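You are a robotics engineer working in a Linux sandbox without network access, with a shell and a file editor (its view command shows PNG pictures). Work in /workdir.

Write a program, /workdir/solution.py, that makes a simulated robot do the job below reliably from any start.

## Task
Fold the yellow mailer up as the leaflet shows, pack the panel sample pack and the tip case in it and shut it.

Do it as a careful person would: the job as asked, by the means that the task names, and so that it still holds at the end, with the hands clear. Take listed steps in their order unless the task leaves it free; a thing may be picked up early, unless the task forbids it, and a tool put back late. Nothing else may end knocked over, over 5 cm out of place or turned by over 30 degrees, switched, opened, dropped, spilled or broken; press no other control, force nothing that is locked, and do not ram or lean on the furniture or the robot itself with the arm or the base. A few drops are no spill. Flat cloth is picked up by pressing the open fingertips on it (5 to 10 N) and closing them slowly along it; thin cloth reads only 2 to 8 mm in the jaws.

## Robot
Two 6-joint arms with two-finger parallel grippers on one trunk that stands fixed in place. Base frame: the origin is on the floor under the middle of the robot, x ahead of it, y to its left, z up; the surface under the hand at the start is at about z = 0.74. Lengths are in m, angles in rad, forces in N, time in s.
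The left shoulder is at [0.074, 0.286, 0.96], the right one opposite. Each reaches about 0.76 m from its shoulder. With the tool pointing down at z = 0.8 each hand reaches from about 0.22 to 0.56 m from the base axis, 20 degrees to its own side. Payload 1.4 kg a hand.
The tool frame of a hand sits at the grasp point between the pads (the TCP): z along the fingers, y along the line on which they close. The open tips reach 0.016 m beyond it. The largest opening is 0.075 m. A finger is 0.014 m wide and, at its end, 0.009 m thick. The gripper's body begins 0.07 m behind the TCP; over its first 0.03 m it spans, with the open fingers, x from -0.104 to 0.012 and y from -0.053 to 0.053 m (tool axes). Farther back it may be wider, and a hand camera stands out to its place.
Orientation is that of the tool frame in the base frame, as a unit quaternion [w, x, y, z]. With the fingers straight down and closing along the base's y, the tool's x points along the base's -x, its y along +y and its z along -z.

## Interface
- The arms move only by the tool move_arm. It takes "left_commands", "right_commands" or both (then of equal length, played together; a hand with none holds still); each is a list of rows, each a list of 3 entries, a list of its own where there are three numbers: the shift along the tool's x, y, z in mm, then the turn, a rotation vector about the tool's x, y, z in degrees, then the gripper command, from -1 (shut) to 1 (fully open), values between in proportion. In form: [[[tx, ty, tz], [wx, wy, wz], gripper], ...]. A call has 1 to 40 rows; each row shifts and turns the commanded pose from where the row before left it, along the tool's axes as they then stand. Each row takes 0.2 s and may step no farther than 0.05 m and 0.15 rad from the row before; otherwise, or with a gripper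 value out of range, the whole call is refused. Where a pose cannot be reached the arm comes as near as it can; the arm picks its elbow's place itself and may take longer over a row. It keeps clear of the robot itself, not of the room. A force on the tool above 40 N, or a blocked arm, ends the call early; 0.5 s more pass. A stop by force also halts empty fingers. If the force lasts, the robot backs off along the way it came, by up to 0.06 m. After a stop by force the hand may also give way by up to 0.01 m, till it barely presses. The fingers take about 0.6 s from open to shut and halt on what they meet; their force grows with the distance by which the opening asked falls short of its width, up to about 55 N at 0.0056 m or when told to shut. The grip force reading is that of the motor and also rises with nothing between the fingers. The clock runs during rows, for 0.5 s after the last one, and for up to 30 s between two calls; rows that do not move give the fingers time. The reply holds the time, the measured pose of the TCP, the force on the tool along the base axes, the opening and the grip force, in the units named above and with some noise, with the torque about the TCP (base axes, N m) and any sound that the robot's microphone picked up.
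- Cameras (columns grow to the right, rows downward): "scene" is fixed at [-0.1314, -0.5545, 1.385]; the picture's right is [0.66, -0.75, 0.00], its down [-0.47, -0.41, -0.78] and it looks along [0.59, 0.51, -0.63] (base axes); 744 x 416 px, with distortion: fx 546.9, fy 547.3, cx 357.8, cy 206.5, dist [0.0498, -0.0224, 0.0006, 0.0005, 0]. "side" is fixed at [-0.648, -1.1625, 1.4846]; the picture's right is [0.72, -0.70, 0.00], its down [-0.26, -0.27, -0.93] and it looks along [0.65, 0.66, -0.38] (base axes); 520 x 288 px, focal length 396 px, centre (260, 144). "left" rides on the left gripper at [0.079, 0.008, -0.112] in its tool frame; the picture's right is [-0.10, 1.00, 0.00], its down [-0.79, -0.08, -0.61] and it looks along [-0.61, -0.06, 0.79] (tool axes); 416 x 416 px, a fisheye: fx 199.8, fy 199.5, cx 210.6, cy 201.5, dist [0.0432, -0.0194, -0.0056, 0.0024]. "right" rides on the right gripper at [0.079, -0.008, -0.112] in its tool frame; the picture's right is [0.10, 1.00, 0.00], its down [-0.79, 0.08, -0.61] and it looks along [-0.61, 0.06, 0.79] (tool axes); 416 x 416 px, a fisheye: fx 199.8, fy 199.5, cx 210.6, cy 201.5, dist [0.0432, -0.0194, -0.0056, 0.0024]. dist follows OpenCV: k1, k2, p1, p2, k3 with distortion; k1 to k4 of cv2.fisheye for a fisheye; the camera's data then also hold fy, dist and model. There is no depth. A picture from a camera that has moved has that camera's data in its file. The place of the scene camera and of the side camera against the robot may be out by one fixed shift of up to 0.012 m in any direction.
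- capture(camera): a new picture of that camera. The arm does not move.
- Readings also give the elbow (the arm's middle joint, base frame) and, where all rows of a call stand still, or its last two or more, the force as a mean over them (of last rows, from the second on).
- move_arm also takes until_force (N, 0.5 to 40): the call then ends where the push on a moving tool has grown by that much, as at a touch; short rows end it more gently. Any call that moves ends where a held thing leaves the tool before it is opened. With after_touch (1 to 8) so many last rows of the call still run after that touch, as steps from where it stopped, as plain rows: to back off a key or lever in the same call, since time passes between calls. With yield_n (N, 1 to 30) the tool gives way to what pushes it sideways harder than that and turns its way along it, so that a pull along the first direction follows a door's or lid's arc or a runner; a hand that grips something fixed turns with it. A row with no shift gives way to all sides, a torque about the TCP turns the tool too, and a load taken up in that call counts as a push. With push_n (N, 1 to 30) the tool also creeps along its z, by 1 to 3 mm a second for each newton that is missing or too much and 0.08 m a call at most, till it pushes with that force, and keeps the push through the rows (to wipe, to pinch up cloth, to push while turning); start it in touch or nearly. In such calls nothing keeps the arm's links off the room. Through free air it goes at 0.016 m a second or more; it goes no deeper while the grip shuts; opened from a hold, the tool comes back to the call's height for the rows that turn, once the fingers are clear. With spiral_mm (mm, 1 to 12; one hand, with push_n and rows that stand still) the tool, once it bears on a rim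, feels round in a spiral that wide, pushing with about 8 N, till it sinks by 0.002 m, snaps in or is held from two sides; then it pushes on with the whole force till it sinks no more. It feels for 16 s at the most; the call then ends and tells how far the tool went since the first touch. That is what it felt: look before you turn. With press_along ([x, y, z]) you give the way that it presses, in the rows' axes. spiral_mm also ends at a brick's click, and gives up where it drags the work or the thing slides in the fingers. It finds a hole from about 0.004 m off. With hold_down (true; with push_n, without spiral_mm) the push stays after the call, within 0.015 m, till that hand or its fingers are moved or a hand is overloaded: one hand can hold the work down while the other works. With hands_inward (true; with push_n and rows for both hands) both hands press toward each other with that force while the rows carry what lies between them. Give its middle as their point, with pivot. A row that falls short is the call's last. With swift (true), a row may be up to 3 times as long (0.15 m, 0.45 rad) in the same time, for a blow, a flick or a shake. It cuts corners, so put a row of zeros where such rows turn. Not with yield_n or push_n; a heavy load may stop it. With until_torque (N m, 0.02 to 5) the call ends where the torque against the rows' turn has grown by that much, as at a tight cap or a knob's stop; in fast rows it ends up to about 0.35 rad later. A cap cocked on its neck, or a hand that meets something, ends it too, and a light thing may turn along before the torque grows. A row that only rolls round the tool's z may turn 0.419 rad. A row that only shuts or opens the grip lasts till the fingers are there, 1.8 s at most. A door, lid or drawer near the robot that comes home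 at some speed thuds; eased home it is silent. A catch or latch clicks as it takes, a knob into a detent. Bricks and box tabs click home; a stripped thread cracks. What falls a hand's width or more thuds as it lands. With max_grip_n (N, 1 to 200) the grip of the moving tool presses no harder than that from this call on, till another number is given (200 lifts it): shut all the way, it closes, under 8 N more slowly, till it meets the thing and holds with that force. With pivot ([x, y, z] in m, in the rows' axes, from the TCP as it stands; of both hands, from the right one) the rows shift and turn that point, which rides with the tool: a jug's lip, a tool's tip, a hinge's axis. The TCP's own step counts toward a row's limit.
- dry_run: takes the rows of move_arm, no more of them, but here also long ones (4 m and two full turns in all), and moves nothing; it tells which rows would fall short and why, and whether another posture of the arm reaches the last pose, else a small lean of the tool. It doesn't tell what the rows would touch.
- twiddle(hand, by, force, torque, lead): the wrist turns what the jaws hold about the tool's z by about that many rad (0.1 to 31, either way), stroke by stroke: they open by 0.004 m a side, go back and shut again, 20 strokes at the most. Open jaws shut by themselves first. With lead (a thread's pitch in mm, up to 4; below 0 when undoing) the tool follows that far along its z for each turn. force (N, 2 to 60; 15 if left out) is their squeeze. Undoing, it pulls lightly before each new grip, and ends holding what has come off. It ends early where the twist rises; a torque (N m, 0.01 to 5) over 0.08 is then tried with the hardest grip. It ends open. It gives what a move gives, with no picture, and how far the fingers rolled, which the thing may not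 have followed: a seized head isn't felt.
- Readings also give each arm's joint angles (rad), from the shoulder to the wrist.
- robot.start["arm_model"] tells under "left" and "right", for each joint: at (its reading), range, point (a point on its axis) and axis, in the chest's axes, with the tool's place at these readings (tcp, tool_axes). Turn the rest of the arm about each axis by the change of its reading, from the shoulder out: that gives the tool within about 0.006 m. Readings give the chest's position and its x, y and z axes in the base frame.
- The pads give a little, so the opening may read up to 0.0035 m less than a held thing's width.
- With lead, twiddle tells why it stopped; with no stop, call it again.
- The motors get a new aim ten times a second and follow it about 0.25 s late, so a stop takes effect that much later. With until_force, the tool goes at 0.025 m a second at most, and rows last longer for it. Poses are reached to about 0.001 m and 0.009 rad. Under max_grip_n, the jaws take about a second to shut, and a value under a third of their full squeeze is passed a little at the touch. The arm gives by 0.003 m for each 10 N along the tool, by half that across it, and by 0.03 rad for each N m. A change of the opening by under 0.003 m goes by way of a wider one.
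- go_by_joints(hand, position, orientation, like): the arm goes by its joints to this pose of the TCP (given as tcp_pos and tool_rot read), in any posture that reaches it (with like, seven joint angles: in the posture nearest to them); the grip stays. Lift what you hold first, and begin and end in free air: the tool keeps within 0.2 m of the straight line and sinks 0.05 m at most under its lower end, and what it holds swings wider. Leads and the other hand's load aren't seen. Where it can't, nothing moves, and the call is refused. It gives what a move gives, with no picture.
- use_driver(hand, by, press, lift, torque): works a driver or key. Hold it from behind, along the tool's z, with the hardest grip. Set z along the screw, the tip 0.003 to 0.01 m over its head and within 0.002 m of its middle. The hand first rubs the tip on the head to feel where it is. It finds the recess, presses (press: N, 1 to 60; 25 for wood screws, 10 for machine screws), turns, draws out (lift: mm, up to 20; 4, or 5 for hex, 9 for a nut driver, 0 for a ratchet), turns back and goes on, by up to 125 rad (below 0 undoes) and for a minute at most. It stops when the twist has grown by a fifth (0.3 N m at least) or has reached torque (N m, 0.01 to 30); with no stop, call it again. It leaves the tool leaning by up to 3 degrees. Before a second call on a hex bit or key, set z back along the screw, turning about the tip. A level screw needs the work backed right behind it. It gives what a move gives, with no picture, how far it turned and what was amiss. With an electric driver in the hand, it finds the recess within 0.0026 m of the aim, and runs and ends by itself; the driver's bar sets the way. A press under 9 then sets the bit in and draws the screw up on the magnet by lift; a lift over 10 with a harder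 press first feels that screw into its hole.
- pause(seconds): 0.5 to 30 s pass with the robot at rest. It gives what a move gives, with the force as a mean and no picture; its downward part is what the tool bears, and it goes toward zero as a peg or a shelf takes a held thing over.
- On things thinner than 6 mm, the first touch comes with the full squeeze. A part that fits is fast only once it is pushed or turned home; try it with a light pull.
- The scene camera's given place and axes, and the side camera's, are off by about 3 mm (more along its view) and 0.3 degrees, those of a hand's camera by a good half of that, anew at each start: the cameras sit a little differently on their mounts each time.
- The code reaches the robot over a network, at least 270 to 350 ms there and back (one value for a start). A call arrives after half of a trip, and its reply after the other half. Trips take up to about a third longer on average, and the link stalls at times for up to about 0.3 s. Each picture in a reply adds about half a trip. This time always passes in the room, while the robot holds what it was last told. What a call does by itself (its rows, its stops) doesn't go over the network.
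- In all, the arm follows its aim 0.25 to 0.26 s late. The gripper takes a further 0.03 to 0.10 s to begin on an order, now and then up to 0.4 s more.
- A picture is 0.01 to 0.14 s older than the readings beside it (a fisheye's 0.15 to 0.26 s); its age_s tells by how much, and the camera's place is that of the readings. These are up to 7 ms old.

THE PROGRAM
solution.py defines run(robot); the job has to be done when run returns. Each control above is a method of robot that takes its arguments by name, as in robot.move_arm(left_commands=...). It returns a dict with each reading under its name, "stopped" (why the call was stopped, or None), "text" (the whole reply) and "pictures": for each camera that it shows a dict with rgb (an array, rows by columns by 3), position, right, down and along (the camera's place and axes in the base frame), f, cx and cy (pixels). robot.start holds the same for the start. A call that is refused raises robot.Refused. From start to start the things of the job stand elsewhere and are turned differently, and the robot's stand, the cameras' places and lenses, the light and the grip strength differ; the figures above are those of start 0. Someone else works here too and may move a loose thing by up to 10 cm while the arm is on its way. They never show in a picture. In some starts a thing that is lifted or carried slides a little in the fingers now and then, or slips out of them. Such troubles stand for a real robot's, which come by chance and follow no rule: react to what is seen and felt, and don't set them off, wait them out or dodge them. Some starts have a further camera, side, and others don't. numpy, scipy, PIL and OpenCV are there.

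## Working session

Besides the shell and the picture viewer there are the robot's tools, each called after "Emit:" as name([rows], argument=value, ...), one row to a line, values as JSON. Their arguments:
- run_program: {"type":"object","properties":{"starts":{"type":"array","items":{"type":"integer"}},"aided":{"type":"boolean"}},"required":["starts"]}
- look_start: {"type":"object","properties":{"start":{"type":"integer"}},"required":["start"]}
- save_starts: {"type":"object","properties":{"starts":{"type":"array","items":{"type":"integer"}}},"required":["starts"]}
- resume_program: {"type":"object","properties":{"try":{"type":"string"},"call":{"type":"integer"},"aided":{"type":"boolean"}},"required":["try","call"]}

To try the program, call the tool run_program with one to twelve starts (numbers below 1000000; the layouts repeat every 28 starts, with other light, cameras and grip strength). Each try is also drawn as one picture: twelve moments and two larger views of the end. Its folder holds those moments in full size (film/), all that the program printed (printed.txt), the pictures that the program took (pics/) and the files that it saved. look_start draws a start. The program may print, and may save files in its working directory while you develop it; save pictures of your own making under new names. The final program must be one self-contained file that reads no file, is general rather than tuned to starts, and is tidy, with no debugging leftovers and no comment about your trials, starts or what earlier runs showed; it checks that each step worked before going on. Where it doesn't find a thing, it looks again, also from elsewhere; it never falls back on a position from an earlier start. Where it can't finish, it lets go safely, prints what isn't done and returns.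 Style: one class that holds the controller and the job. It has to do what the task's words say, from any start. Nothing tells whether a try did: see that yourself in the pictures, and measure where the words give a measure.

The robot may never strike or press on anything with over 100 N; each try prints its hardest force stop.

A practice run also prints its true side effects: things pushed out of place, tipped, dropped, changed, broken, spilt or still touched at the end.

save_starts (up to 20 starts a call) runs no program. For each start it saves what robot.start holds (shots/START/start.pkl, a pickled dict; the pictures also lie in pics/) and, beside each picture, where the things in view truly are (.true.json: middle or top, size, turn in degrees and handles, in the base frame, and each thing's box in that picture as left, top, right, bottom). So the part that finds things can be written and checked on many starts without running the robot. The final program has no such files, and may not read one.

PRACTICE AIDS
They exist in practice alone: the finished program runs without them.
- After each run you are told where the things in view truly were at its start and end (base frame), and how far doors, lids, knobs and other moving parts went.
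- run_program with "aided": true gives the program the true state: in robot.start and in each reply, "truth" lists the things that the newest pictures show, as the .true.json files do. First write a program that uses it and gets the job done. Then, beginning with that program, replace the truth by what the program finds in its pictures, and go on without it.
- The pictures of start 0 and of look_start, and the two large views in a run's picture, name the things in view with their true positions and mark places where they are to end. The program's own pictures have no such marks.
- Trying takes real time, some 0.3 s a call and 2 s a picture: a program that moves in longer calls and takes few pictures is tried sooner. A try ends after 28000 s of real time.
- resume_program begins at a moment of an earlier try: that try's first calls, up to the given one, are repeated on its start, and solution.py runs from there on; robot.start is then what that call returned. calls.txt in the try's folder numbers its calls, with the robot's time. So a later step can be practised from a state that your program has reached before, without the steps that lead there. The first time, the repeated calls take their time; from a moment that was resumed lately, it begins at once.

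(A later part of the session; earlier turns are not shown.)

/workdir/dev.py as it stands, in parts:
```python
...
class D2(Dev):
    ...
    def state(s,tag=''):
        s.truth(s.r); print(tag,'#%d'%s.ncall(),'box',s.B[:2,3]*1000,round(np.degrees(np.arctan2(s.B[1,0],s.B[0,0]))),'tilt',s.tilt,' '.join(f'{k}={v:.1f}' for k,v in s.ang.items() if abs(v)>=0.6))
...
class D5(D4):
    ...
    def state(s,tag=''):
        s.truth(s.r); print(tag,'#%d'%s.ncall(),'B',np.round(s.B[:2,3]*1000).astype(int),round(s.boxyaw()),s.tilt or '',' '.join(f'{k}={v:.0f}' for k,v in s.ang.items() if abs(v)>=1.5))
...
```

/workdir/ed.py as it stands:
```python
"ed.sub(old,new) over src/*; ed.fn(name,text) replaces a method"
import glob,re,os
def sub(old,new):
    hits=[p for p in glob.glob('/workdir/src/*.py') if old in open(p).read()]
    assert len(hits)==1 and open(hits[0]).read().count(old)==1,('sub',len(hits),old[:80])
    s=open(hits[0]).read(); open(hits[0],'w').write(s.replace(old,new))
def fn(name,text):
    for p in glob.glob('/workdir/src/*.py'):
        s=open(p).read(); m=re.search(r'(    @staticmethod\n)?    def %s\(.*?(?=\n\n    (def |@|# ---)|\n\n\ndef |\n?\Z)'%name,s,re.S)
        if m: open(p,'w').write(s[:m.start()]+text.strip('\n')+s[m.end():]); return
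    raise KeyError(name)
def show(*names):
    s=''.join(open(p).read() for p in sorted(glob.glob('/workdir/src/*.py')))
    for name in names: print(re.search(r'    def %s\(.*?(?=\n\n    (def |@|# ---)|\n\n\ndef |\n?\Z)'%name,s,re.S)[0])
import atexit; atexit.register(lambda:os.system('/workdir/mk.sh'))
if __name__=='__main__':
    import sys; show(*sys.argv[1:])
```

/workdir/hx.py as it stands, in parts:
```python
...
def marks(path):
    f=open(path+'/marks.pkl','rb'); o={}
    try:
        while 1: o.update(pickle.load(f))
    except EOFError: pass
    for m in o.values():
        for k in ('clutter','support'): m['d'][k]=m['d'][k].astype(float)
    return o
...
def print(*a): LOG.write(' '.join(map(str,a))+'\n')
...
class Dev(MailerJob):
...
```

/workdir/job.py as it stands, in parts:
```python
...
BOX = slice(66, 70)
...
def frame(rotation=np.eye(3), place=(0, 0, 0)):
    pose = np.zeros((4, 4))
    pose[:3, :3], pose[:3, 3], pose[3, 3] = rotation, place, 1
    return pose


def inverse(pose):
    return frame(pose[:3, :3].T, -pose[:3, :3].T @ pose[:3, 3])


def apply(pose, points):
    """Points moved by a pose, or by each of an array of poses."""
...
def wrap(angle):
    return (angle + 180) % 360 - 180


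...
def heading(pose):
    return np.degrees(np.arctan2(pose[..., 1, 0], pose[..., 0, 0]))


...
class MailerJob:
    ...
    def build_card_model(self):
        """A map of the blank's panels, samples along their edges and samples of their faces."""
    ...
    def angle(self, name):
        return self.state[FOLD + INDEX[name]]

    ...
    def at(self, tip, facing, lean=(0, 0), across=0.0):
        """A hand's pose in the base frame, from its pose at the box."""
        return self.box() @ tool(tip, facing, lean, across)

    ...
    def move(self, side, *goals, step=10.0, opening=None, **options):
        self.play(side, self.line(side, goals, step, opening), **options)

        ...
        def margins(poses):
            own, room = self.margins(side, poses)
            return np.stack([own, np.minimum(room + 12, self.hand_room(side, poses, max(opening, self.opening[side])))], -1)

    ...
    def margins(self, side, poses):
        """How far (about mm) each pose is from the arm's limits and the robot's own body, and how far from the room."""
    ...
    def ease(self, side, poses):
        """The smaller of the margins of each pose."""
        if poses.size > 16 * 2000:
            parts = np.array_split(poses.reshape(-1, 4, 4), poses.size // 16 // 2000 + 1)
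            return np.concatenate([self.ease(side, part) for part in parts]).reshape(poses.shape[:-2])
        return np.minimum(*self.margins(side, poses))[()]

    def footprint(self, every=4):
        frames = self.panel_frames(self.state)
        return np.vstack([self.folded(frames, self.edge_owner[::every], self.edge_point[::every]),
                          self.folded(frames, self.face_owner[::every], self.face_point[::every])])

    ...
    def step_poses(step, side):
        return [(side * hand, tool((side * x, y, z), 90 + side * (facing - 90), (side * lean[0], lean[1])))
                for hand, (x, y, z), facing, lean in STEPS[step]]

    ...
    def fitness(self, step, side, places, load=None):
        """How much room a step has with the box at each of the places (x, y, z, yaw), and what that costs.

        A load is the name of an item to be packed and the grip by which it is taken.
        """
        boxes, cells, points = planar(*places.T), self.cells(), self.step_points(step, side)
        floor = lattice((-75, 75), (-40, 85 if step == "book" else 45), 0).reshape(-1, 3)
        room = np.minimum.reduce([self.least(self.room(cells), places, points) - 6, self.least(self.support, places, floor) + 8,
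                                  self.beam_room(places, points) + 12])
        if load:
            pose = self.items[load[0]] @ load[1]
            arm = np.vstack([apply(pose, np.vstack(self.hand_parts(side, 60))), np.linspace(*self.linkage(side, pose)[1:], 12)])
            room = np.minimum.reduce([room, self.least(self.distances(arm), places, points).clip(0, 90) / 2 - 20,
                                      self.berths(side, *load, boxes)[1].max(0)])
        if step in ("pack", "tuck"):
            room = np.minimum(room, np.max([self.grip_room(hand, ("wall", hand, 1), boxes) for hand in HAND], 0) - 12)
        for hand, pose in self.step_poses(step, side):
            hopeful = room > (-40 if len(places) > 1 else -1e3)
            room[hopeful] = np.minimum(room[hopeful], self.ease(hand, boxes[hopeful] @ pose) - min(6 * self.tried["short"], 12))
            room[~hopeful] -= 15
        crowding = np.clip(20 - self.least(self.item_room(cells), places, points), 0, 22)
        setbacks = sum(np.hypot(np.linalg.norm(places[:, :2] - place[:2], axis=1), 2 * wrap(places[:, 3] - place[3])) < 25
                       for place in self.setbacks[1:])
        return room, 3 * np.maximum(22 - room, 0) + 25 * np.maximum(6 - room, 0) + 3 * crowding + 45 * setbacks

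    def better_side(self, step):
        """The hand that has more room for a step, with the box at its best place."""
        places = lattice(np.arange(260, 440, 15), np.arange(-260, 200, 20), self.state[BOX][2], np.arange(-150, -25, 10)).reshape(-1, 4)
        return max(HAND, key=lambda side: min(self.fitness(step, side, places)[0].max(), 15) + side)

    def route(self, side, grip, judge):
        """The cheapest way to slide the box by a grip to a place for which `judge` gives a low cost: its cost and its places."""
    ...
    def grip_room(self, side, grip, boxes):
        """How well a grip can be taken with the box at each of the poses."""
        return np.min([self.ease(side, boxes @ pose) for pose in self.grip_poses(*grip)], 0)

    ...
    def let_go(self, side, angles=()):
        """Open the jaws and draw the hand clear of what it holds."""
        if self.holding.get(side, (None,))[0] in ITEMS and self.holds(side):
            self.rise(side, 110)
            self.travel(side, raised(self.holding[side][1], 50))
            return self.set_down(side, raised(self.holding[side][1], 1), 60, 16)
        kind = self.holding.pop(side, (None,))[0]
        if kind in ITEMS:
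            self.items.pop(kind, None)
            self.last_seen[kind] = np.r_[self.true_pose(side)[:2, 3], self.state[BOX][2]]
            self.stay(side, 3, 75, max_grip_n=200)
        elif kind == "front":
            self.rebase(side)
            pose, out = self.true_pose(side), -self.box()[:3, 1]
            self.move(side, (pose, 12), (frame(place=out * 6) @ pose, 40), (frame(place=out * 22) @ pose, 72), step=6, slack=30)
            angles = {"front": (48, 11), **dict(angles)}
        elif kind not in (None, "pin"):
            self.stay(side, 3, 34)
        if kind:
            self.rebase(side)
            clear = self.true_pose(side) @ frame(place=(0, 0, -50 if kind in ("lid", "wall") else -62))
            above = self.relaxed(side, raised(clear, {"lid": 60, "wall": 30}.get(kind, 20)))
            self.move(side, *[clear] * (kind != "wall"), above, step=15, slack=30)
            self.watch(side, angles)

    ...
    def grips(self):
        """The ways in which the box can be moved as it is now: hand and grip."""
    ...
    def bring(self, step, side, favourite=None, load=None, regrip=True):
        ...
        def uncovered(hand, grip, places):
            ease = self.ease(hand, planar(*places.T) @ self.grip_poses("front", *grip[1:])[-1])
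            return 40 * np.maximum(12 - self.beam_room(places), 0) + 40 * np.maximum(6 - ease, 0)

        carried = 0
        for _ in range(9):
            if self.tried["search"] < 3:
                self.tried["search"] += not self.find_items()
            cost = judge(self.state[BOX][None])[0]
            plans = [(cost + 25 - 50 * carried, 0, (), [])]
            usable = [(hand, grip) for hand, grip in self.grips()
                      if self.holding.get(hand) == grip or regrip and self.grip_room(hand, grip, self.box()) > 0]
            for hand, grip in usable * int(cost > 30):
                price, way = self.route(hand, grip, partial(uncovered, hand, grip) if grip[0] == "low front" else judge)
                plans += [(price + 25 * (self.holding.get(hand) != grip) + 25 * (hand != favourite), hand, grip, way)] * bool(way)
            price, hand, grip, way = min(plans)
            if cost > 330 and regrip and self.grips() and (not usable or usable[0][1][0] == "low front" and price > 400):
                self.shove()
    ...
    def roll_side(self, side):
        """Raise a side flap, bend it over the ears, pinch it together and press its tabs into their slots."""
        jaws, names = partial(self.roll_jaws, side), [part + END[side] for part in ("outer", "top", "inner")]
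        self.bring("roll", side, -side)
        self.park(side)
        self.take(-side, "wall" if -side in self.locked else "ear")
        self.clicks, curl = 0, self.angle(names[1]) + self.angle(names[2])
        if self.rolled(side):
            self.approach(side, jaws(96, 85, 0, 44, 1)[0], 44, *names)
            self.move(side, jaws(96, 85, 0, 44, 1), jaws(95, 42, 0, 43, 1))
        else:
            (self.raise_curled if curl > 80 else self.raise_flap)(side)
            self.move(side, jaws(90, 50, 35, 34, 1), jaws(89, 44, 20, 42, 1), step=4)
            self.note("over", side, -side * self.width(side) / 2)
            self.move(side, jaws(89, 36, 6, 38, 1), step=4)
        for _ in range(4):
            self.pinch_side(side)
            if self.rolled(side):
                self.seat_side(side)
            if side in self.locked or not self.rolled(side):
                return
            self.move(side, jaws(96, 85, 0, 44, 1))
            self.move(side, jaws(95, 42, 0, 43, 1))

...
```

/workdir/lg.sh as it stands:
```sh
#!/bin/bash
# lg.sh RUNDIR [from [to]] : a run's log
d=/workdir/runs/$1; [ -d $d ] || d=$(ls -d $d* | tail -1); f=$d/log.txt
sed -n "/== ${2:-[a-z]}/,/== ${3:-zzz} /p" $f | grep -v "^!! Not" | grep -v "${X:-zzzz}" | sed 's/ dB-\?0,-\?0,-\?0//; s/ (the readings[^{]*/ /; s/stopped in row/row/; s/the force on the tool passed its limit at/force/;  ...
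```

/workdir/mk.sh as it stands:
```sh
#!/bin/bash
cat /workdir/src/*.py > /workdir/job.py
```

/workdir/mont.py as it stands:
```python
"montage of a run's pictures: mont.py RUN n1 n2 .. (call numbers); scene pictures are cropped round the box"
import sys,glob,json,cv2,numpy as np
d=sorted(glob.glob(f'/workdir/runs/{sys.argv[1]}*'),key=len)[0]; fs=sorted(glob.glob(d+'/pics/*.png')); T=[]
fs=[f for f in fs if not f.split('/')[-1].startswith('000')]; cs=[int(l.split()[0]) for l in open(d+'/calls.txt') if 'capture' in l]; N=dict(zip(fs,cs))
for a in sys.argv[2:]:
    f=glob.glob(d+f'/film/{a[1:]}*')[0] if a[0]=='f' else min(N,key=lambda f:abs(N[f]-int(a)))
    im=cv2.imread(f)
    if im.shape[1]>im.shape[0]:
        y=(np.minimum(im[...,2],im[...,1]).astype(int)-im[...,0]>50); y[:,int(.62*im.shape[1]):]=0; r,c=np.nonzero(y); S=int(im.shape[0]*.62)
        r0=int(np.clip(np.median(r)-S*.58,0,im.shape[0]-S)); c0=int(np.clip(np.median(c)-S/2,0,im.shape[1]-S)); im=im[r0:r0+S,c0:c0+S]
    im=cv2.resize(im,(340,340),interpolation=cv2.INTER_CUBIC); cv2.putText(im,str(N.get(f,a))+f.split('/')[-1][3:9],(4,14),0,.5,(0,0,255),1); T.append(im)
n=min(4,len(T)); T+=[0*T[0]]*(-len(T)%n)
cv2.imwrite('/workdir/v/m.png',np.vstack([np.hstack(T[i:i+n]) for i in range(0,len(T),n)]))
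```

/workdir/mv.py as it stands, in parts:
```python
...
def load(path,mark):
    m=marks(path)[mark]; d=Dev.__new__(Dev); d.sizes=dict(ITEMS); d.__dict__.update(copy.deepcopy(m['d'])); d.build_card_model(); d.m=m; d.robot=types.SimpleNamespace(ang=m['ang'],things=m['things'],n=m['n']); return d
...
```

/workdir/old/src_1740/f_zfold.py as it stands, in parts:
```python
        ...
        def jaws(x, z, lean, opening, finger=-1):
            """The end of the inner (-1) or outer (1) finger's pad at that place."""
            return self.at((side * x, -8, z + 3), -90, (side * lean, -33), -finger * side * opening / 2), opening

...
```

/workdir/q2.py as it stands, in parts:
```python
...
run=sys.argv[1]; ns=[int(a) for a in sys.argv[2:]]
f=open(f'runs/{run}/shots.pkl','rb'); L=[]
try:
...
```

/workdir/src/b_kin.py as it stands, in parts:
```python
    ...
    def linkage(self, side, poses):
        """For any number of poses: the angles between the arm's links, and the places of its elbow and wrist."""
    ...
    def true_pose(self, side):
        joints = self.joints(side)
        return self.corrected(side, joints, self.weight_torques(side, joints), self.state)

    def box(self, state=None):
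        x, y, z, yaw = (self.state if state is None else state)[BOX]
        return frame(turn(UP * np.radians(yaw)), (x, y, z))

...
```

```bash
cd /workdir && W=150 ./lg.sh 097_start56 ptc end | head -90; grep -n "STOP\|!!" runs/097_start77/log.txt | cut -c1-200; grep -n "STOP\|!!" runs/097_start73/log.txt | cut -c1-200
```

```text
== ptc call 468 t 1169 w 1505
   see#471 watch  t+87/93 t-85/92 
placed w8.7 g55 #471 86,-8,35 ln0,-33 F1,-4,7 
room pack 22 [ 390. -215.  742.  250.] #471 
   see#474 watch  t-85/92 
picked w24.7 g27 #481 286,-6,6 ln2,-1 F-1,-3,2 
   see#485 watch wrong0.01  t-85/92 
down w25.1 g27 #488 5,28,14 ln2,-18 F2,-3,0 
   see#492 watch wrong0.02  t-85/92 
packed [ 3. 30.] #493 
== psp call 493 t 1226 w 1559
   see#496 watch wrong0.02  t-85/92 
wall w8.8 g55 #500 -85,-7,36 ln0,-33 F0,-1,-1 
   see#504 watch  t+85/92 t-85/92 
placed w8.8 g55 #504 -87,-9,38 ln0,-33 F1,-2,1 dB-4,-3,-0 
   see#507 watch  t+84/92 t-85/92 
placed w8.8 g55 #507 -87,-8,37 ln0,-33 F-2,3,3 dB-3,-2,-0 
room pack 21 [ 350. -106.  742.  208.] #507 dB-3,-2,-0 
   see#510 watch  t+84/92 
picked w43.2 g27 #519 -219,-189,6 ln0,6 F3,-3,-1 
   see#523 watch wrong0.02  t+83/92 
down w43.2 g27 #528 5,-23,19 ln6,2 F1,-3,9 dB-6,-20,-1 tilt3 B=84 lid=3 t+=91
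   see#532 watch wrong0.13 [(580, 0.201), (686, 0.127), (665, 0.127)] lid-1/-13 t+83/91 tuck0/57 
packed [13. -6.] #533 lid=-13 tuck=57
== frw call 533 t 1317 w 1659
   see#535 watch wrong0.02  lid-1/-12 t+82/91 tuck0/54 
wall w8.4 g55 #540 -86,-8,35 ln0,-33 F-1,3,0 tuck=54
   see#543 watch wrong0.03  lid-1/-12 t+82/91 
placed w8.4 g55 #543 -87,-10,34 ln0,-32 F0,-5,1 
room wing 22 [349. -91. 742. 225.] #543 
   see#545 watch wrong0.10 [(187, 0.102), (182, 0.104)] lid-1/-12 tuck0/54 
wing90 w48.1 g0 #548 77,47,108 ln55,2 F3,0,1 dB-6,1,-0 B=89 lid=-8 w+=-9
pinched w2.9 g9 #552 51,56,110 ln56,2 F1,0,0 dB-6,1,-0 lid=-3 tuck=3 w+=1
   see#556 watch wrong0.03  t+82/91 tuck0/21 
 end #556 B=91 lid=-10 tuck=21 w+=-7
== frw2 call 556 t 1366 w 1709
room wing 22 [354. -85. 742. 226.] #556 
   see#558 watch wrong0.01  t+82/91 tuck1/21 
wing90 w48.3 g0 #561 86,47,98 ln53,7 F3,0,1 w+=92
pinched w2.8 g9 #565 62,59,98 ln53,4 F6,4,0 dB-15,8,4 lid=-2 w+=135
   see#569 watch  t+82/91 tuck1/30 w+59/76 
 end #569 dB0,3,-1 t-=90 i-=90 tuck=30 w+=76
== frw3 call 569 t 1392 w 1744
   see#572 watch wrong0.01  t+81/91 
placed w8.6 g55 #572 -87,-10,35 ln0,-33 F1,-6,1 dB-3,-1,-1 
room wing 18 [369. -91. 742. 217.] #572 dB-3,-1,-1 
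   see#574 watch  tuck1/30 
wing90 w47.6 g0 #577 81,42,102 ln54,-2 F4,-1,0 w+=101
pinched w4.5 g21 #581 57,51,102 ln54,-1 F-1,-1,3 dB-5,1,-1 lid=1 w+=172
   see#585 watch  t+81/91 tuck1/21 
 end #585 lid=-4 tuck=21 w+=99
== ftf call 585 t 1426 w 1782
   see#589 watch wrong0.03  t+81/91 
placed w8.6 g55 #589 -87,-11,36 ln1,-32 F-3,-4,0 dB-4,-0,0 
room tuck 31 [ 367. -151.  742.  255.] #589 dB-4,-0,0 
   see#592 watch wrong0.03  t+81/91 tuck3/21 
   see#594 watch wrong0.03  t+81/91 tuck3/21 
lid w2.5 g54 #599 -64,55,109 ln-66,0 F-1,-4,0 dB-2,3,0 
   see#601 watch wrong0.10 [(259, 0.096), (254, 0.096)] t+81/91 tuck3/22 
t22 miss4 lead[-3.  0.  1.] w0.1 g42 #604 3,49,202 ln15,-7 F-2,4,1 
t42 miss2 lead[-1. -5.  2.] w0.1 g42 #607 -2,37,200 ln15,-7 F-3,6,0 tuck=39
t60 miss3 lead[ 1. -7.  1.] w0.1 g42 #609 -2,28,192 ln15,-6 F1,1,2 tuck=54
t78 miss3 lead[ 2. -9. -2.] w0.1 g42 #612 -1,21,181 ln16,-13 F0,5,6 dB-1,3,-1 lid=-1 tuck=72
t95 miss3 lead[ 3. -9. -3.] w0.1 g42 #615 -1,18,167 ln16,-19 F0,5,4 dB-1,3,-1 tuck=93
t107 miss4 lead[ 2. -6. -3.] w0.1 g42 #617 -1,21,159 ln16,-23 F0,4,4 dB-1,3,-1 tuck=106
reached 106 #618 dB-1,3,-1 
   see#623 watch wrong0.02  t+81/91 
   see#624 watch  t+81/91 
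 end #624 tuck=58
== flw call 624 t 1501 w 1867
   see#627 watch wrong0.03  t+80/91 
wall w8.7 g55 #630 -85,-13,40 ln0,-47 F-2,-4,2 
placed w8.7 g55 #633 -87,-16,40 ln-1,-47 F-5,-1,2 
room last wing 33 [ 416. -152.  742.  285.] #633 
   see#636 watch wrong0.05 [(547, 0.05), (543, 0.05), (522, 0.05)] t+80/91 
   see#639 watch  t+80/91 
wall w8.6 g55 #643 86,-16,40 ln0,-47 F0,3,-3 i+=89 w+=85
   see#645 watch wrong0.01  t+80/91 w+98/85 
wing90 w47.5 g0 #648 -81,42,101 ln-65,-4 F-5,-2,1 w-=87
pinched w4.6 g19 #652 -55,49,101 ln-66,-2 F-3,0,0 dB4,1,-1 w-=172 lid=2
   see#656 watch wrong0.05  t+80/92 w+98/85 
 end #656 w-=99 lid=-2
== sl call 656 t 1577 w 1939
   see#659 watch  t+80/91 w+98/85 
placed w8.6 g55 #659 87,-15,39 ln0,-46 F2,-1,2 
room shut 23 [ 397. -150.  742.  275.] #659 
   see#662 watch wrong0.01  t+80/90 w+98/85 
   see#664 watch  t+80/90 w+95/85 
astride w45.6 g0 #667 1,42,163 ln25,1 F0,0,4 tuck=100
e48 w32.4 g2 #669 -1,-13,123 ln27,-20 F1,1,4 lid=37 tuck=116
45:  STOP#92 stopped in row 6 (right hand): the force on the tool passed its limit at 51 N (the readings are from after the {raise_front/lever_front [-33, -81, 12] bend2.38 own44 room102 arm405}
74:  STOP#185 stopped in row 15 (right hand): the held thing left the tool; the commanded pose is now the measured one {bring/grip_front [-51, -50, 22] bend2.19 own39 room91 arm364}
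120:!! While folding the left back ear: the sample pack is not in the right hand.
124:  STOP#330 stopped in row 5 (right hand): the held thing left the tool; the commanded pose is now the measured one {stage/pick [198, -115, 51] bend2.18 own50 room73 arm434}
125:!! While folding the left back ear: stopped in row 5 (right hand): the held thing left the tool.
174:  STOP#543 stopped in row 14 (left hand): the held thing left the tool; the commanded pose is now the measured one {roll_side/pinch_side [-78, -7, 19] bend1.08 own28 room93 arm48}
247:  STOP#728 stopped in row 1 (right hand): the held thing left the tool; the commanded pose is now the measured one {shut_lid/follow [0, -23, 102] bend2.36 own47 room97 arm389}
254:!! The mailer is folded, packed and shut.
161:  STOP#570 stopped in row 4 (right hand): the held thing left the tool; the commanded pose is now the measured one {shut_lid/follow [0, -19, 115] bend2.19 own66 room174 arm402}
169:!! The mailer is folded, packed and shut.
```

```bash
cd /workdir && cat > t9.py <<'E'
from hx import *
def shots(run):
    f=open(run+'/shots.pkl','rb')
    try:
        while 1: yield pickle.load(f)
    except EOFError: pass
for run in sorted(glob.glob('runs/09[2-7]_start*/shots.pkl')):
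    run=run[:-10]
    m=marks(run)
    if 'psp' not in m: continue
    d=Dev.__new__(Dev); d.__dict__.update(m['psp']['d']); d.build_card_model()
    o=''
    for s in shots(run):
        by=s['by']
        if 'pack' in by and by[by.index('pack')+1]=='watch':
            d.reading=s['reading']; d.state=s['state']; side=s['side']
            P=d.true_pose(side)@frame(place=(0,0,105))
            _,elbow,wrist=d.linkage(side,P)
            knuckle=wrist-60*P[:3,2]
            card=apply(d.box(),d.footprint(1)); card=card[card[:,2]>d.state[BOX][2]+70]
            fore=np.linalg.norm(np.linspace(elbow,knuckle,12)[:,None]-card,axis=-1).min()
            wr=np.linalg.norm(wrist-card,axis=-1).min()
            loc=inverse(d.box())@P
            o+=' | #%d s%d yaw%+.0f face%.0f fore%.0f wr%.0f lid%.0f tuck%.0f'%(s['n'],side,wrap(d.state[BOX][3]+90),heading(loc),fore,wr,s['ang'].get('lid',0),s['ang'].get('tuck',0))
    print(run[5:],o)
E
time python3 t9.py; sed -n 1,106p src/b_kin.py | grep -n "def linkage" -A22
```

```text
092_start0  | #432 s1 yaw-36 face1 fore123 wr98 lid-0 tuck0 | #467 s-1 yaw-62 face-180 fore95 wr84 lid-1 tuck-1
092_start13  | #426 s-1 yaw-5 face174 fore117 wr94 lid0 tuck0 | #457 s-1 yaw-34 face-180 fore90 wr80 lid-1 tuck-1
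092_start16  | #430 s1 yaw-5 face1 fore119 wr95 lid0 tuck0 | #467 s-1 yaw-24 face-179 fore95 wr85 lid-1 tuck-0
092_start18  | #510 s-1 yaw-40 face-2 fore115 wr93 lid-1 tuck0 | #528 s1 yaw-38 face0 fore89 wr80 lid-1 tuck0
092_start19  | #394 s-1 yaw+20 face174 fore120 wr97 lid-0 tuck0 | #424 s-1 yaw-20 face-180 fore93 wr83 lid-1 tuck-0
092_start2  | #540 s1 yaw+10 face-2 fore116 wr93 lid-2 tuck0 | #575 s1 yaw-11 face0 fore94 wr83 lid-2 tuck0
092_start20  | #581 s1 yaw+5 face-1 fore115 wr92 lid-2 tuck0
092_start25  | #409 s1 yaw-2 face5 fore118 wr95 lid0 tuck0 | #429 s1 yaw-2 face0 fore90 wr79 lid-2 tuck0
092_start5  | #383 s1 yaw-2 face1 fore116 wr93 lid0 tuck0 | #416 s-1 yaw+18 face-180 fore93 wr80 lid0 tuck0
092_start8  | #463 s1 yaw+5 face-2 fore117 wr94 lid-2 tuck0
093_start30  | #554 s1 yaw+8 face-1 fore116 wr92 lid-2 tuck-1 | #590 s1 yaw+47 face0 fore92 wr82 lid-1 tuck-1
093_start36  | #412 s1 yaw+5 face-2 fore117 wr94 lid-2 tuck0
093_start37  | #459 s1 yaw-10 face5 fore123 wr99 lid0 tuck0 | #491 s-1 yaw-58 face-179 fore93 wr83 lid-1 tuck-0
093_start39  | #483 s1 yaw-8 face1 fore118 wr95 lid-0 tuck0 | #517 s-1 yaw+52 face180 fore88 wr82 lid-0 tuck0
093_start46  | #425 s1 yaw+15 face6 fore120 wr96 lid-0 tuck0 | #445 s1 yaw+16 face0 fore94 wr82 lid-1 tuck-1
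093_start48  | #515 s1 yaw+10 face1 fore120 wr96 lid-0 tuck0 | #548 s1 yaw-19 face0 fore93 wr84 lid-2 tuck0
093_start51  | #410 s1 yaw-6 face5 fore119 wr95 lid-0 tuck0 | #545 s1 yaw-64 face0 fore95 wr83 lid-0 tuck0
093_start54  | #536 s1 yaw+29 face3 fore121 wr97 lid-1 tuck0 | #557 s1 yaw+29 face-0 fore95 wr85 lid-1 tuck-1
093_start55  | #520 s1 yaw+3 face5 fore121 wr98 lid-0 tuck0 | #552 s-1 yaw+13 face-180 fore93 wr83 lid-0 tuck0
094_start28  | #541 s-1 yaw-38 face-2 fore119 wr94 lid-2 tuck-0 | #594 s1 yaw+12 face180 fore96 wr85 lid-1 tuck-1
094_start29  | #440 s1 yaw+11 face1 fore118 wr95 lid-0 tuck0 | #460 s1 yaw+10 face-1 fore90 wr80 lid-1 tuck-1
094_start33  | #413 s1 yaw-10 face1 fore122 wr98 lid0 tuck0 | #444 s-1 yaw-29 face-179 fore91 wr81 lid-1 tuck-1
094_start34  | #421 s-1 yaw+13 face176 fore122 wr97 lid-1 tuck0 | #442 s1 yaw+13 face-0 fore94 wr82 lid-1 tuck-1
094_start38  | #474 s1 yaw-25 face-1 fore118 wr95 lid-0 tuck0 | #560 s1 yaw-35 face1 fore92 wr83 lid0 tuck0
094_start40  | #485 s1 yaw+20 face1 fore120 wr96 lid-0 tuck0 | #506 s1 yaw+20 face180 fore92 wr80 lid-2 tuck-1
094_start41  | #441 s-1 yaw+27 face173 fore122 wr99 lid-0 tuck0 | #463 s-1 yaw+27 face180 fore96 wr85 lid-0 tuck0
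094_start42  | #512 s1 yaw+24 face-178 fore121 wr96 lid-2 tuck-0 | #532 s1 yaw+23 face-180 fore95 wr85 lid-1 tuck-1
094_start44  | #439 s1 yaw+19 face1 fore116 wr92 lid-1 tuck0 | #459 s1 yaw+19 face-1 fore91 wr81 lid-1 tuck-2
094_start45  | #468 s1 yaw+12 face1 fore119 wr95 lid-1 tuck0 | #527 s1 yaw-64 face-0 fore91 wr82 lid-0 tuck0
094_start47  | #382 s-1 yaw-35 face175 fore119 wr97 lid-1 tuck0 | #400 s-1 yaw-35 face-0 fore91 wr81 lid-1 tuck-1
094_start50  | #478 s1 yaw+8 face5 fore124 wr100 lid-1 tuck0 | #546 s1 yaw-62 face0 fore95 wr83 lid-0 tuck0
097_start56  | #492 s1 yaw-20 face1 fore114 wr91 lid-0 tuck0 | #532 s-1 yaw-63 face-180 fore82 wr71 lid-13 tuck57
097_start57  | #487 s1 yaw+6 face1 fore121 wr98 lid0 tuck0 | #509 s1 yaw+5 face-1 fore96 wr85 lid-1 tuck-1
097_start62  | #426 s-1 yaw+25 face176 fore119 wr95 lid-0 tuck0 | #450 s1 yaw+25 face-0 fore96 wr86 lid-1 tuck-1
097_start67  | #433 s1 yaw-19 face6 fore123 wr99 lid-0 tuck0 | #478 s-1 yaw+40 face180 fore94 wr83 lid-0 tuck0
097_start68  | #611 s1 yaw+10 face-1 fore115 wr92 lid-2 tuck0 | #630 s1 yaw+10 face1 fore93 wr84 lid-2 tuck0
097_start69  | #435 s-1 yaw+31 face174 fore118 wr97 lid0 tuck0 | #471 s-1 yaw+43 face180 fore93 wr82 lid0 tuck0
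097_start70  | #504 s-1 yaw+21 face176 fore122 wr97 lid0 tuck0 | #523 s1 yaw+21 face-0 fore92 wr82 lid-1 tuck-1
097_start72  | #582 s1 yaw+2 face1 fore119 wr95 lid0 tuck-0 | #606 s1 yaw+1 face-0 fore96 wr84 lid-1 tuck-1
097_start73  | #422 s1 yaw+14 face1 fore117 wr92 lid-1 tuck0 | #456 s-1 yaw-48 face-0 fore96 wr85 lid-2 tuck-1
097_start77  | #584 s1 yaw+24 face1 fore118 wr94 lid-0 tuck0 | #604 s1 yaw+24 face180 fore88 wr77 lid-1 tuck-1
097_start80  | #400 s1 yaw+4 face1 fore119 wr95 lid-0 tuck0 | #434 s-1 yaw+34 face-180 fore93 wr84 lid-0 tuck0
097_start81  | #415 s1 yaw+3 face1 fore117 wr94 lid-0 tuck0 | #447 s-1 yaw+23 face-180 fore91 wr79 lid0 tuck0
12:    def linkage(self, side, poses):
13-        """For any number of poses: the angles between the arm's links, and the places of its elbow and wrist."""
14-        arm = self.arms[side]
15-        foot, shoulder, elbow, knuckle, cross, flange = arm["points"]
16-        wrist = flange + arm["axes"][5] * ((cross - flange) @ arm["axes"][5])
17-        upper, fore, last = (np.linalg.norm(v) for v in (elbow - shoulder, knuckle - elbow, wrist - knuckle))
18-        wrist = poses[..., :3, :3] @ apply(inverse(arm["hand"]), wrist) + poses[..., :3, 3]
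19-        bearing = np.arctan2(wrist[..., 1] - foot[1], wrist[..., 0] - foot[0])
20-        out = np.stack([np.cos(bearing), np.sin(bearing), 0 * bearing], -1)
21-        left, pointing = np.cross(UP, out), poses[..., :3, 2]
22-        pitch = np.arctan2((pointing * out).sum(-1), -pointing[..., 2]) - np.pi / 2
23-        shoulder = foot + out * np.linalg.norm((shoulder - foot)[:2]) + UP * (shoulder - foot)[2]
24-        far = ((wrist - shoulder) * out).sum(-1) - last * np.cos(pitch)
25-        high = (wrist - shoulder)[..., 2] - last * np.sin(pitch)
26-        span = np.hypot(far, high)
27-        bend = np.arccos(np.clip((span ** 2 - upper ** 2 - fore ** 2) / (2 * upper * fore), -1, 1))
28-        rise = np.arctan2(high, far) + np.arctan2(fore * np.sin(bend), upper + fore * np.cos(bend))
29-        back = np.cross(left, pointing)
30-        roll = np.arctan2(-(poses[..., :3, 1] * back).sum(-1), (poses[..., :3, 0] * back).sum(-1))
31-        angles = [bearing, rise, bend - np.maximum(span - upper - fore, 0) / 60, pitch - rise + bend, np.arcsin((pointing * left).sum(-1)), roll]
32-        elbow = shoulder + upper * (out * np.cos(rise)[..., None] + UP * np.sin(rise)[..., None])
33-        return np.stack(angles, -1), elbow, wrist
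34-
real	0m6.375s
user	0m3.474s
sys	0m2.246s
```

```bash
cd /workdir && ls runs/097_start56/pics | sed -n '/^5[0-4]/p' | tr '\n' ' '; python3 mont.py 097_start56 510 514 523 532 533 535; sed -n '519,533p' runs/097_start56/calls.txt | cut -c1-220
```

```text
504_scene.json 504_scene.png 506_left.json 506_left.png 509_right.json 509_right.png 512_right.json 512_right.png 515_right.json 515_right.png 523_right.json 523_right.png 530_right.json 530_right.png 531_right.json 531_right.png 535_left.json 535_left.png 543_left.json 543_left.png 546_left.json 546_left.png 549_left.json 549_left.png 519 1292.3 s move_arm
520 1294.2 s move_arm
521 1295.8 s move_arm
522 1300.4 s move_arm
523 1300.8 s capture
524 1304.0 s move_arm
525 1305.9 s move_arm
526 1307.5 s move_arm
527 1308.9 s move_arm
528 1310.6 s move_arm
529 1312.5 s move_arm
530 1314.9 s move_arm
531 1317.1 s move_arm
532 1317.5 s capture
533 1318.8 s capture
```

View /workdir/v/m.png

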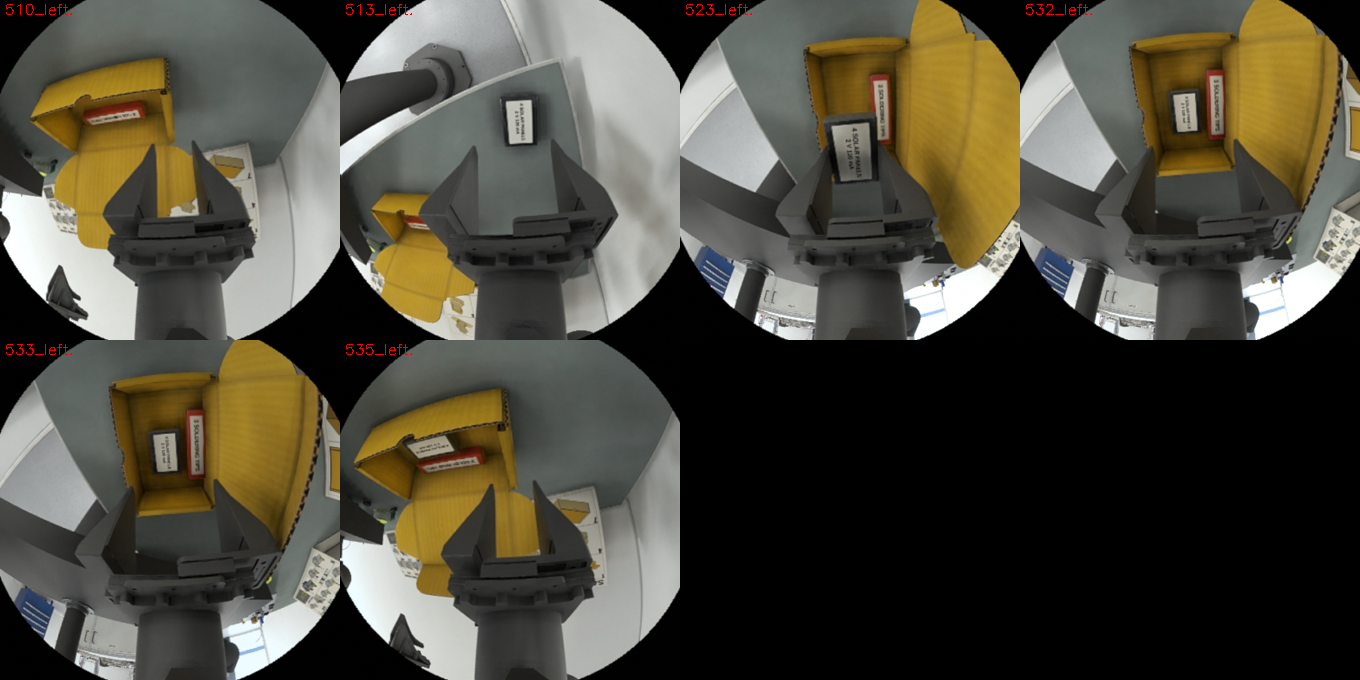

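```bash
cd /workdir && sed -n '/== fbw /,/== fbw2/p' runs/097_start70/log.txt | tail -12 | cut -c1-200; cat lg.sh; cat > t8.py <<'E'
from hx import *
from t9s import shots
run='runs/097_start70'; m=marks(run)
d=Dev.__new__(Dev); d.__dict__.update(m['fbw2']['d']); d.build_card_model(); d.setbacks=[]; d.tried=Counter()
for s in shots(run):
    if 178<s['n']<200:
        d.state=s['state']; d.reading=s['reading']
        print(s['n'],s['by'][-3:],d.state[BOX],d.angle('front').round(),d.fitness('book',1,d.state[BOX][None])[0],[np.round(d.margins(h,d.box()@p)) for h,p in d.step_poses('book',1)][-2:],[d.ease(-1,d.at((-60,100,z),180,(-38,14))).round() for z in (5,49,70)])
E
cat > t9s.py <<'E'
import pickle
def shots(run):
    f=open(run+'/shots.pkl','rb')
    try:
        while 1: yield pickle.load(f)
    except EOFError: pass
E
python3 t8.py
```

```text
picked w43.3 g28 #159 -180,182,6 ln22,-4 F-2,4,2 F=50 B=0
down w43.3 g28 #164 -224,138,7 ln-9,-21 F5,-7,0 
stage sample pack 36 [425.  60.] #167 
picked w43.1 g27 #173 -224,138,6 ln-8,-21 F-3,4,2 
down w43.1 g27 #178 -270,80,9 ln20,12 F2,-2,1 
room book -29 [ 348. -211.  741.  -89.] #181 
astride w3.3 g4 #186 50,-51,19 ln8,0 F1,-3,1 dB-2,3,0 tilt4 F=85 B=3
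front w2.7 g24 #190 50,-51,22 ln8,0 F0,1,-2 dB-2,3,0 tilt5 
  SHORT#194 left  row 2: the arm is stretched; short by 0.005 m and 0.017 {crease_back/pin [-59, 99, 49] bend0.31 own0 room142 arm81}
  SHORT#195 left  row 1: the arm is stretched; short by 0.018 m and 0.052 {crease_back/pin [-60, 99, 45] bend0.31 own0 room144 arm79}
!! While folding the back wall: the left arm fell short.
== fbw2 call 205 t 491 cpu 90 wall 671
#!/bin/bash
# lg.sh RUNDIR [from [to]] : a run's log
d=/workdir/runs/$1; [ -d $d ] || d=$(ls -d $d* | tail -1); f=$d/log.txt
sed -n "/== ${2:-[a-z]}/,/== ${3:-zzz} /p" $f | grep -v "^!! Not" | grep -v "${X:-zzzz}" | sed 's/ dB-\?0,-\?0,-\?0//; s/ (the readings[^{]*/ /; s/stopped in row/row/; s/the force on the tool passed its limit at/force/; s/; the commanded pose[^{]*/ /; s/ (1 is at the shoulder)//; s/ wrong0.00//; s/ cpu [0-9]* wall/ w/; s/^!! While [^:]*:/!!/' | grep -v "^ end #[0-9]* *$" | cut -c1-${W:-125}
181 ['<genexpr>', 'stage', 'sight_item'] [ 348.5 -210.6  741.5  -89.3] 50.0 [-29.2] [array([-29., 147.]), array([ 37., 115.])] [np.float64(-29.0), np.float64(-33.0), np.float64(-36.0)]
183 ['watch', 'look', 'look'] [ 348.5 -210.6  741.5  -89.3] 50.0 [-29.2] [array([-29., 147.]), array([ 37., 115.])] [np.float64(-29.0), np.float64(-33.0), np.float64(-36.0)]
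191 ['watch', 'look', 'look'] [ 348.9 -210.8  741.5  -89.3] 90.0 [-29.8] [array([-30., 144.]), array([ 37., 115.])] [np.float64(-30.0), np.float64(-33.0), np.float64(-36.0)]
193 ['watch', 'look', 'look'] [ 352.  -208.8  741.5  -89.3] 90.0 [-30.9] [array([-31., 144.]), array([ 36., 112.])] [np.float64(-31.0), np.float64(-34.0), np.float64(-37.0)]
197 ['watch', 'look', 'look'] [ 351.4 -207.1  741.5  -89.3] 91.0 [-29.6] [array([-30., 144.]), array([ 37., 111.])] [np.float64(-30.0), np.float64(-33.0), np.float64(-36.0)]
```

```bash
cd /workdir && diff -r old/src_097 src && echo same; ls -la --time-style=full-iso src job.py runs/097_start70/log.txt runs/097_start56/log.txt; grep -n "regrip" job.py; grep -c . runs/097_start70/log.txt; grep -n "room book" runs/097_start70/log.txt; cat > t8.py <<'E'
from hx import *
from t9s import shots
run='runs/097_start70'; m=marks(run)
d=Dev.__new__(Dev); d.__dict__.update(m['fbw2']['d']); d.build_card_model(); d.setbacks=[]; d.tried=Counter()
for s in shots(run):
    if s['n'] in (181,191):
        d.state=s['state']; d.reading=s['reading']; d.items=s['items']; d.holding=s['holding']
        print(s['n'],d.holding,d.better_side('book'),d.fitness('book',1,d.state[BOX][None]),d.fitness('book',1,d.state[BOX][None])[0]<5,{k:v[:2,3] for k,v in d.items.items()})
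        def judge(places):
            away = np.abs(wrap(places[:, 3] + 90))
            costs = 3000 + 10 * away
            if (away < 66).any():
                costs[away < 66] = d.fitness('book', 1, places[away < 66])[1]
            return costs
        for hand,grip in d.grips():
            g=d.grip_room(hand,grip,d.box())
            if g>0:
                p,w=d.route(hand,grip,judge); print('  ',hand,grip,round(g),round(p),len(w),w[-1] if w else '')
E
python3 t8.py
```

```text
same
-rw-r--r-- 1 agent agent 136657 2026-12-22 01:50:54.601426867 +0000 job.py
-rw-r--r-- 1 agent agent  12072 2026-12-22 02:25:58.568876574 +0000 runs/097_start56/log.txt
-rw-r--r-- 1 agent agent  10899 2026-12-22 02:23:26.265494130 +0000 runs/097_start70/log.txt

src:
total 156
drwxr-xr-x  2 agent agent  4096 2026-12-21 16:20:49.550136889 +0000 .
drwxr-xr-x 10 agent agent  4096 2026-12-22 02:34:10.437516331 +0000 ..
-rw-r--r--  1 agent agent 10158 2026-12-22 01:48:16.794833153 +0000 a_head.py
-rw-r--r--  1 agent agent  6304 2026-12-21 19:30:19.207869635 +0000 b_kin.py
-rw-r--r--  1 agent agent  4066 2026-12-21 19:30:19.202967115 +0000 c_card.py
-rw-r--r--  1 agent agent 18097 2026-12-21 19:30:19.203549067 +0000 d_cam.py
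-rw-r--r--  1 agent agent 12386 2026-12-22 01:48:16.810663722 +0000 e_move.py
-rw-r--r--  1 agent agent 23011 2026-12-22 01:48:16.796757733 +0000 e_plan.py
-rw-r--r--  1 agent agent 24083 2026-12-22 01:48:16.805845864 +0000 f_hold.py
-rw-r--r--  1 agent agent 23194 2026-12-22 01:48:16.820298175 +0000 f_zfold.py
-rw-r--r--  1 agent agent 11453 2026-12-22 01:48:16.809250663 +0000 g_pack.py
-rw-r--r--  1 agent agent  3905 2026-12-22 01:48:16.816913932 +0000 z_tail.py
1500:    def bring(self, step, side, favourite=None, load=None, regrip=True):
1520:                      if self.holding.get(hand) == grip or regrip and self.grip_room(hand, grip, self.box()) > 0]
1525:            if cost > 330 and regrip and self.grips() and (not usable or usable[0][1][0] == "low front" and price > 400):
1750:            self.bring("book", side, side, regrip=False)
205
29:room book 6 [ 315. -209.  741.  -90.] #136 
38:room book -29 [ 348. -211.  741.  -89.] #181 
51:room book 12 [ 332. -154.  741.  -91.] #233 dB5,0,1 tilt3 
55:room book 11 [ 331. -184.  741.  -88.] #250 dB-1,-1,1 tilt3 
181 {} 1 (array([-29.2], dtype=float32), array([1034.4], dtype=float32)) [ True] {'tip case': array([500.4, 108.3])}
   1 ('front', -1, -1) 37 15 2 [ 329.5 -170.6  741.5  -89.3]
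   1 ('front', 1, 1) 39 15 2 [ 329.5 -170.6  741.5  -89.3]
   1 ('front', 1, -1) 40 15 2 [ 329.5 -170.6  741.5  -89.3]
191 {1: ('front', 1, 1)} 1 (array([-29.8], dtype=float32), array([1051.2], dtype=float32)) [ True] {'tip case': array([500.4, 108.3]), 'sample pack': array([428.9,  58.4])}
   1 ('front', -1, -1) 38 59 2 [ 322.9 -210.8  741.5  -83.3]
   1 ('front', 1, 1) 39 59 2 [ 322.9 -210.8  741.5  -83.3]
   1 ('front', 1, -1) 41 59 2 [ 322.9 -210.8  741.5  -83.3]
```

```bash
cd /workdir; ls runs | grep -E "start(3|4|15|31|32|43|59|60|71)$"; cat q6.py
```

```text
--
12-- yaw~-100 pose. 1) base-lift: H on B wall, W friction-lifts F edge, base to ~80deg (B rest 42). 2) F: H on base, W friction lift+arc to 160. 3) B overfold: H on chain (only horizontal forces), W side entry lean 55 behind wing to 151 (lid hits F). F,B must rest 80..88 (not >90). 4) ears push to 165. 5) side: inner finger pushes chain, break TOP hinge first (push near it), wrap+pinch. friction l
13:- table front edge x-y=0.22..0.39 in 45deg layouts, leaflet 0.45 deeper; ov.py draws top-down maps
14:- guard (run 028) ~ real geometry + small margin: tips may come 20-40mm apart when leaning apart; camera must stay x>0.19 near z .84-.95. card t~2.7. visual finger is a thin wedge.
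15-- NEW framework: src/*.py -> ./mk.sh -> job.py (final-style class MailerJob, mm/deg). estimator fit() works (t1.py test).
16-- hx.py = dev harness (Dev(robot[,run,mark]), mark/tell/cheat; shots.pkl). DRAG BY PRESSING DOES NOT WORK (mu finger ~ mu table ~0.8-1) -> push edges / grip. push_n works (2N->2-4N).
17-- 45deg layouts: WALL at x+y~0.62 (runs past left shoulder); left hand at (300,330) hits it
18-- arm error model needs base shift (10mm), base tilt (1deg), joint gains(1.5%), offsets(.04): residual .6mm
19-## plan B (two poses)
20-- wall x+y=.55..0.82. phase 1 at yaw~-150: B first (H=left on floor front, W=right friction-lifts TUCK edge, arc to 165, H leaves at 115, spiral inward); then F (H=right leaning +x at (65,25), W=left). phase 2: grip F, turn to yaw -90; ears; sides. wings need >=86deg at lid 62deg open; tuck >=102.
--
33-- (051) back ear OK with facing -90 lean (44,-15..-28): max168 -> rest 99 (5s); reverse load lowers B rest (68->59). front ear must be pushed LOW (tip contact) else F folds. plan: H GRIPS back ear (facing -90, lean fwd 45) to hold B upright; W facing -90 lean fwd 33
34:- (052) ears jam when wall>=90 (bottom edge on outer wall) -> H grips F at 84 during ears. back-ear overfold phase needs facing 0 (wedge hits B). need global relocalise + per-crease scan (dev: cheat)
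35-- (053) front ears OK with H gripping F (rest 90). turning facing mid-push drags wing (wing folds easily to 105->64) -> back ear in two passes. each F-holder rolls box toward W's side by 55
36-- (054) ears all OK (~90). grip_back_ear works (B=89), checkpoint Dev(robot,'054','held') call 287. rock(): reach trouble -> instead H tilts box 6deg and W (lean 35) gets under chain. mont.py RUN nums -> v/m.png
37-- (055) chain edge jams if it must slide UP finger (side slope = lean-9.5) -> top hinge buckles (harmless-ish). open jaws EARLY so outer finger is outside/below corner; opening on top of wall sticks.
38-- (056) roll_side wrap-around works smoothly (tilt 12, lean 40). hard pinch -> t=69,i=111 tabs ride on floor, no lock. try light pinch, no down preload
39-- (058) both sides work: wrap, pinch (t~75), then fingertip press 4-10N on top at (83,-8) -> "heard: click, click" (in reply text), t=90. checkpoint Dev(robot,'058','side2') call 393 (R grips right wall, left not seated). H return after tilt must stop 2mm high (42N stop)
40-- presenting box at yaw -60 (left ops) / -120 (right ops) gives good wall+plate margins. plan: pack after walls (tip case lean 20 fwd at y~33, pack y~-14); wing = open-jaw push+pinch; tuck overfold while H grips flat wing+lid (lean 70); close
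007_start32
082_start3
084_start15
084_start4
085_start4
086_start3
086_start4
089_start3
089_start4
090_start15
090_start3
090_start4
091_start3
091_start4
092_start3
092_start4
093_start31
093_start43
095_start59
from hx import *
import sys
for r in sys.argv[1:]:
  m=marks('runs/'+r); builtins.print(r)
  for k,v in m.items():
    t=v['things']; builtins.print(' ',k,[(np.round(np.array(t[n]['centre'])*1000).astype(int).tolist(),t[n]['yaw'],t[n]['tilt']) for n in ('leaflet','yellow mailer') if n in t])
builtins.print(t['leaflet'])
```

```bash
cd /workdir && cat > e_.py <<'E'
from ed import *
sub('''        for hand, pose in self.step_poses(step, side):
            hopeful''','''        if step == "ears":
            room = np.minimum(room, self.grip_room(-side, ("upright front", -side, 1), boxes) + 10)
        for hand, pose in self.step_poses(step, side):
            hopeful''')
sub('''        return room, 3 * np.maximum(22 - room, 0) + 25 * np.maximum(6 - room, 0) + 3 * crowding + 45 * setbacks''',
'''        askew = np.maximum(np.abs(wrap(places[:, 3] + 90)) - 20, 0) * (step == "ears")
        return room, 3 * np.maximum(22 - room, 0) + 25 * np.maximum(6 - room, 0) + 3 * crowding + 45 * setbacks + 4 * askew''')
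sub('''            cost = judge(self.state[BOX][None])[0]
''','''            cost, regrip = judge(self.state[BOX][None])[0], regrip or not self.holding
''')
sub('''            self.move(side, (pose, 12), (frame(place=out * 6) @ pose, 40), (frame(place=out * 22) @ pose, 72), step=6, slack=30)''',
'''            ways = [frame(place=out * far) @ pose for far in (22, 15, 8)]
            end = next((way for way in ways if self.ease(side, np.array([way, way @ frame(place=(0, 0, -62))])).min() > 10), ways[-1])
            self.move(side, (pose, 12), (frame(place=out * 6) @ pose, 40), (end, 72), step=6, slack=30)''')
sub('''self.move(side, jaws(96, 85, 0, 44, 1), jaws(95, 42, 0, 43, 1))''','''self.move(side, jaws(96, 85, 0, 44, 1), jaws(95, 42, 5, 43, 1))''')
sub('''            self.move(side, jaws(95, 42, 0, 43, 1))''','''            self.move(side, jaws(95, 42, 5, 43, 1))''')
E
python3 e_.py; diff -r old/src_097 src
```

```text
diff -r old/src_097/e_plan.py src/e_plan.py
178a179,180
>         if step == "ears":
>             room = np.minimum(room, self.grip_room(-side, ("upright front", -side, 1), boxes) + 10)
186c188,189
<         return room, 3 * np.maximum(22 - room, 0) + 25 * np.maximum(6 - room, 0) + 3 * crowding + 45 * setbacks
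---
>         askew = np.maximum(np.abs(wrap(places[:, 3] + 90)) - 20, 0) * (step == "ears")
>         return room, 3 * np.maximum(22 - room, 0) + 25 * np.maximum(6 - room, 0) + 3 * crowding + 45 * setbacks + 4 * askew
diff -r old/src_097/f_hold.py src/f_hold.py
133c133,135
<             self.move(side, (pose, 12), (frame(place=out * 6) @ pose, 40), (frame(place=out * 22) @ pose, 72), step=6, slack=30)
---
>             ways = [frame(place=out * far) @ pose for far in (22, 15, 8)]
>             end = next((way for way in ways if self.ease(side, np.array([way, way @ frame(place=(0, 0, -62))])).min() > 10), ways[-1])
>             self.move(side, (pose, 12), (frame(place=out * 6) @ pose, 40), (end, 72), step=6, slack=30)
270c272
<             cost = judge(self.state[BOX][None])[0]
---
>             cost, regrip = judge(self.state[BOX][None])[0], regrip or not self.holding
diff -r old/src_097/f_zfold.py src/f_zfold.py
204c204
<             self.move(side, jaws(96, 85, 0, 44, 1), jaws(95, 42, 0, 43, 1))
---
>             self.move(side, jaws(96, 85, 0, 44, 1), jaws(95, 42, 5, 43, 1))
217c217
<             self.move(side, jaws(95, 42, 0, 43, 1))
---
>             self.move(side, jaws(95, 42, 5, 43, 1))
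```

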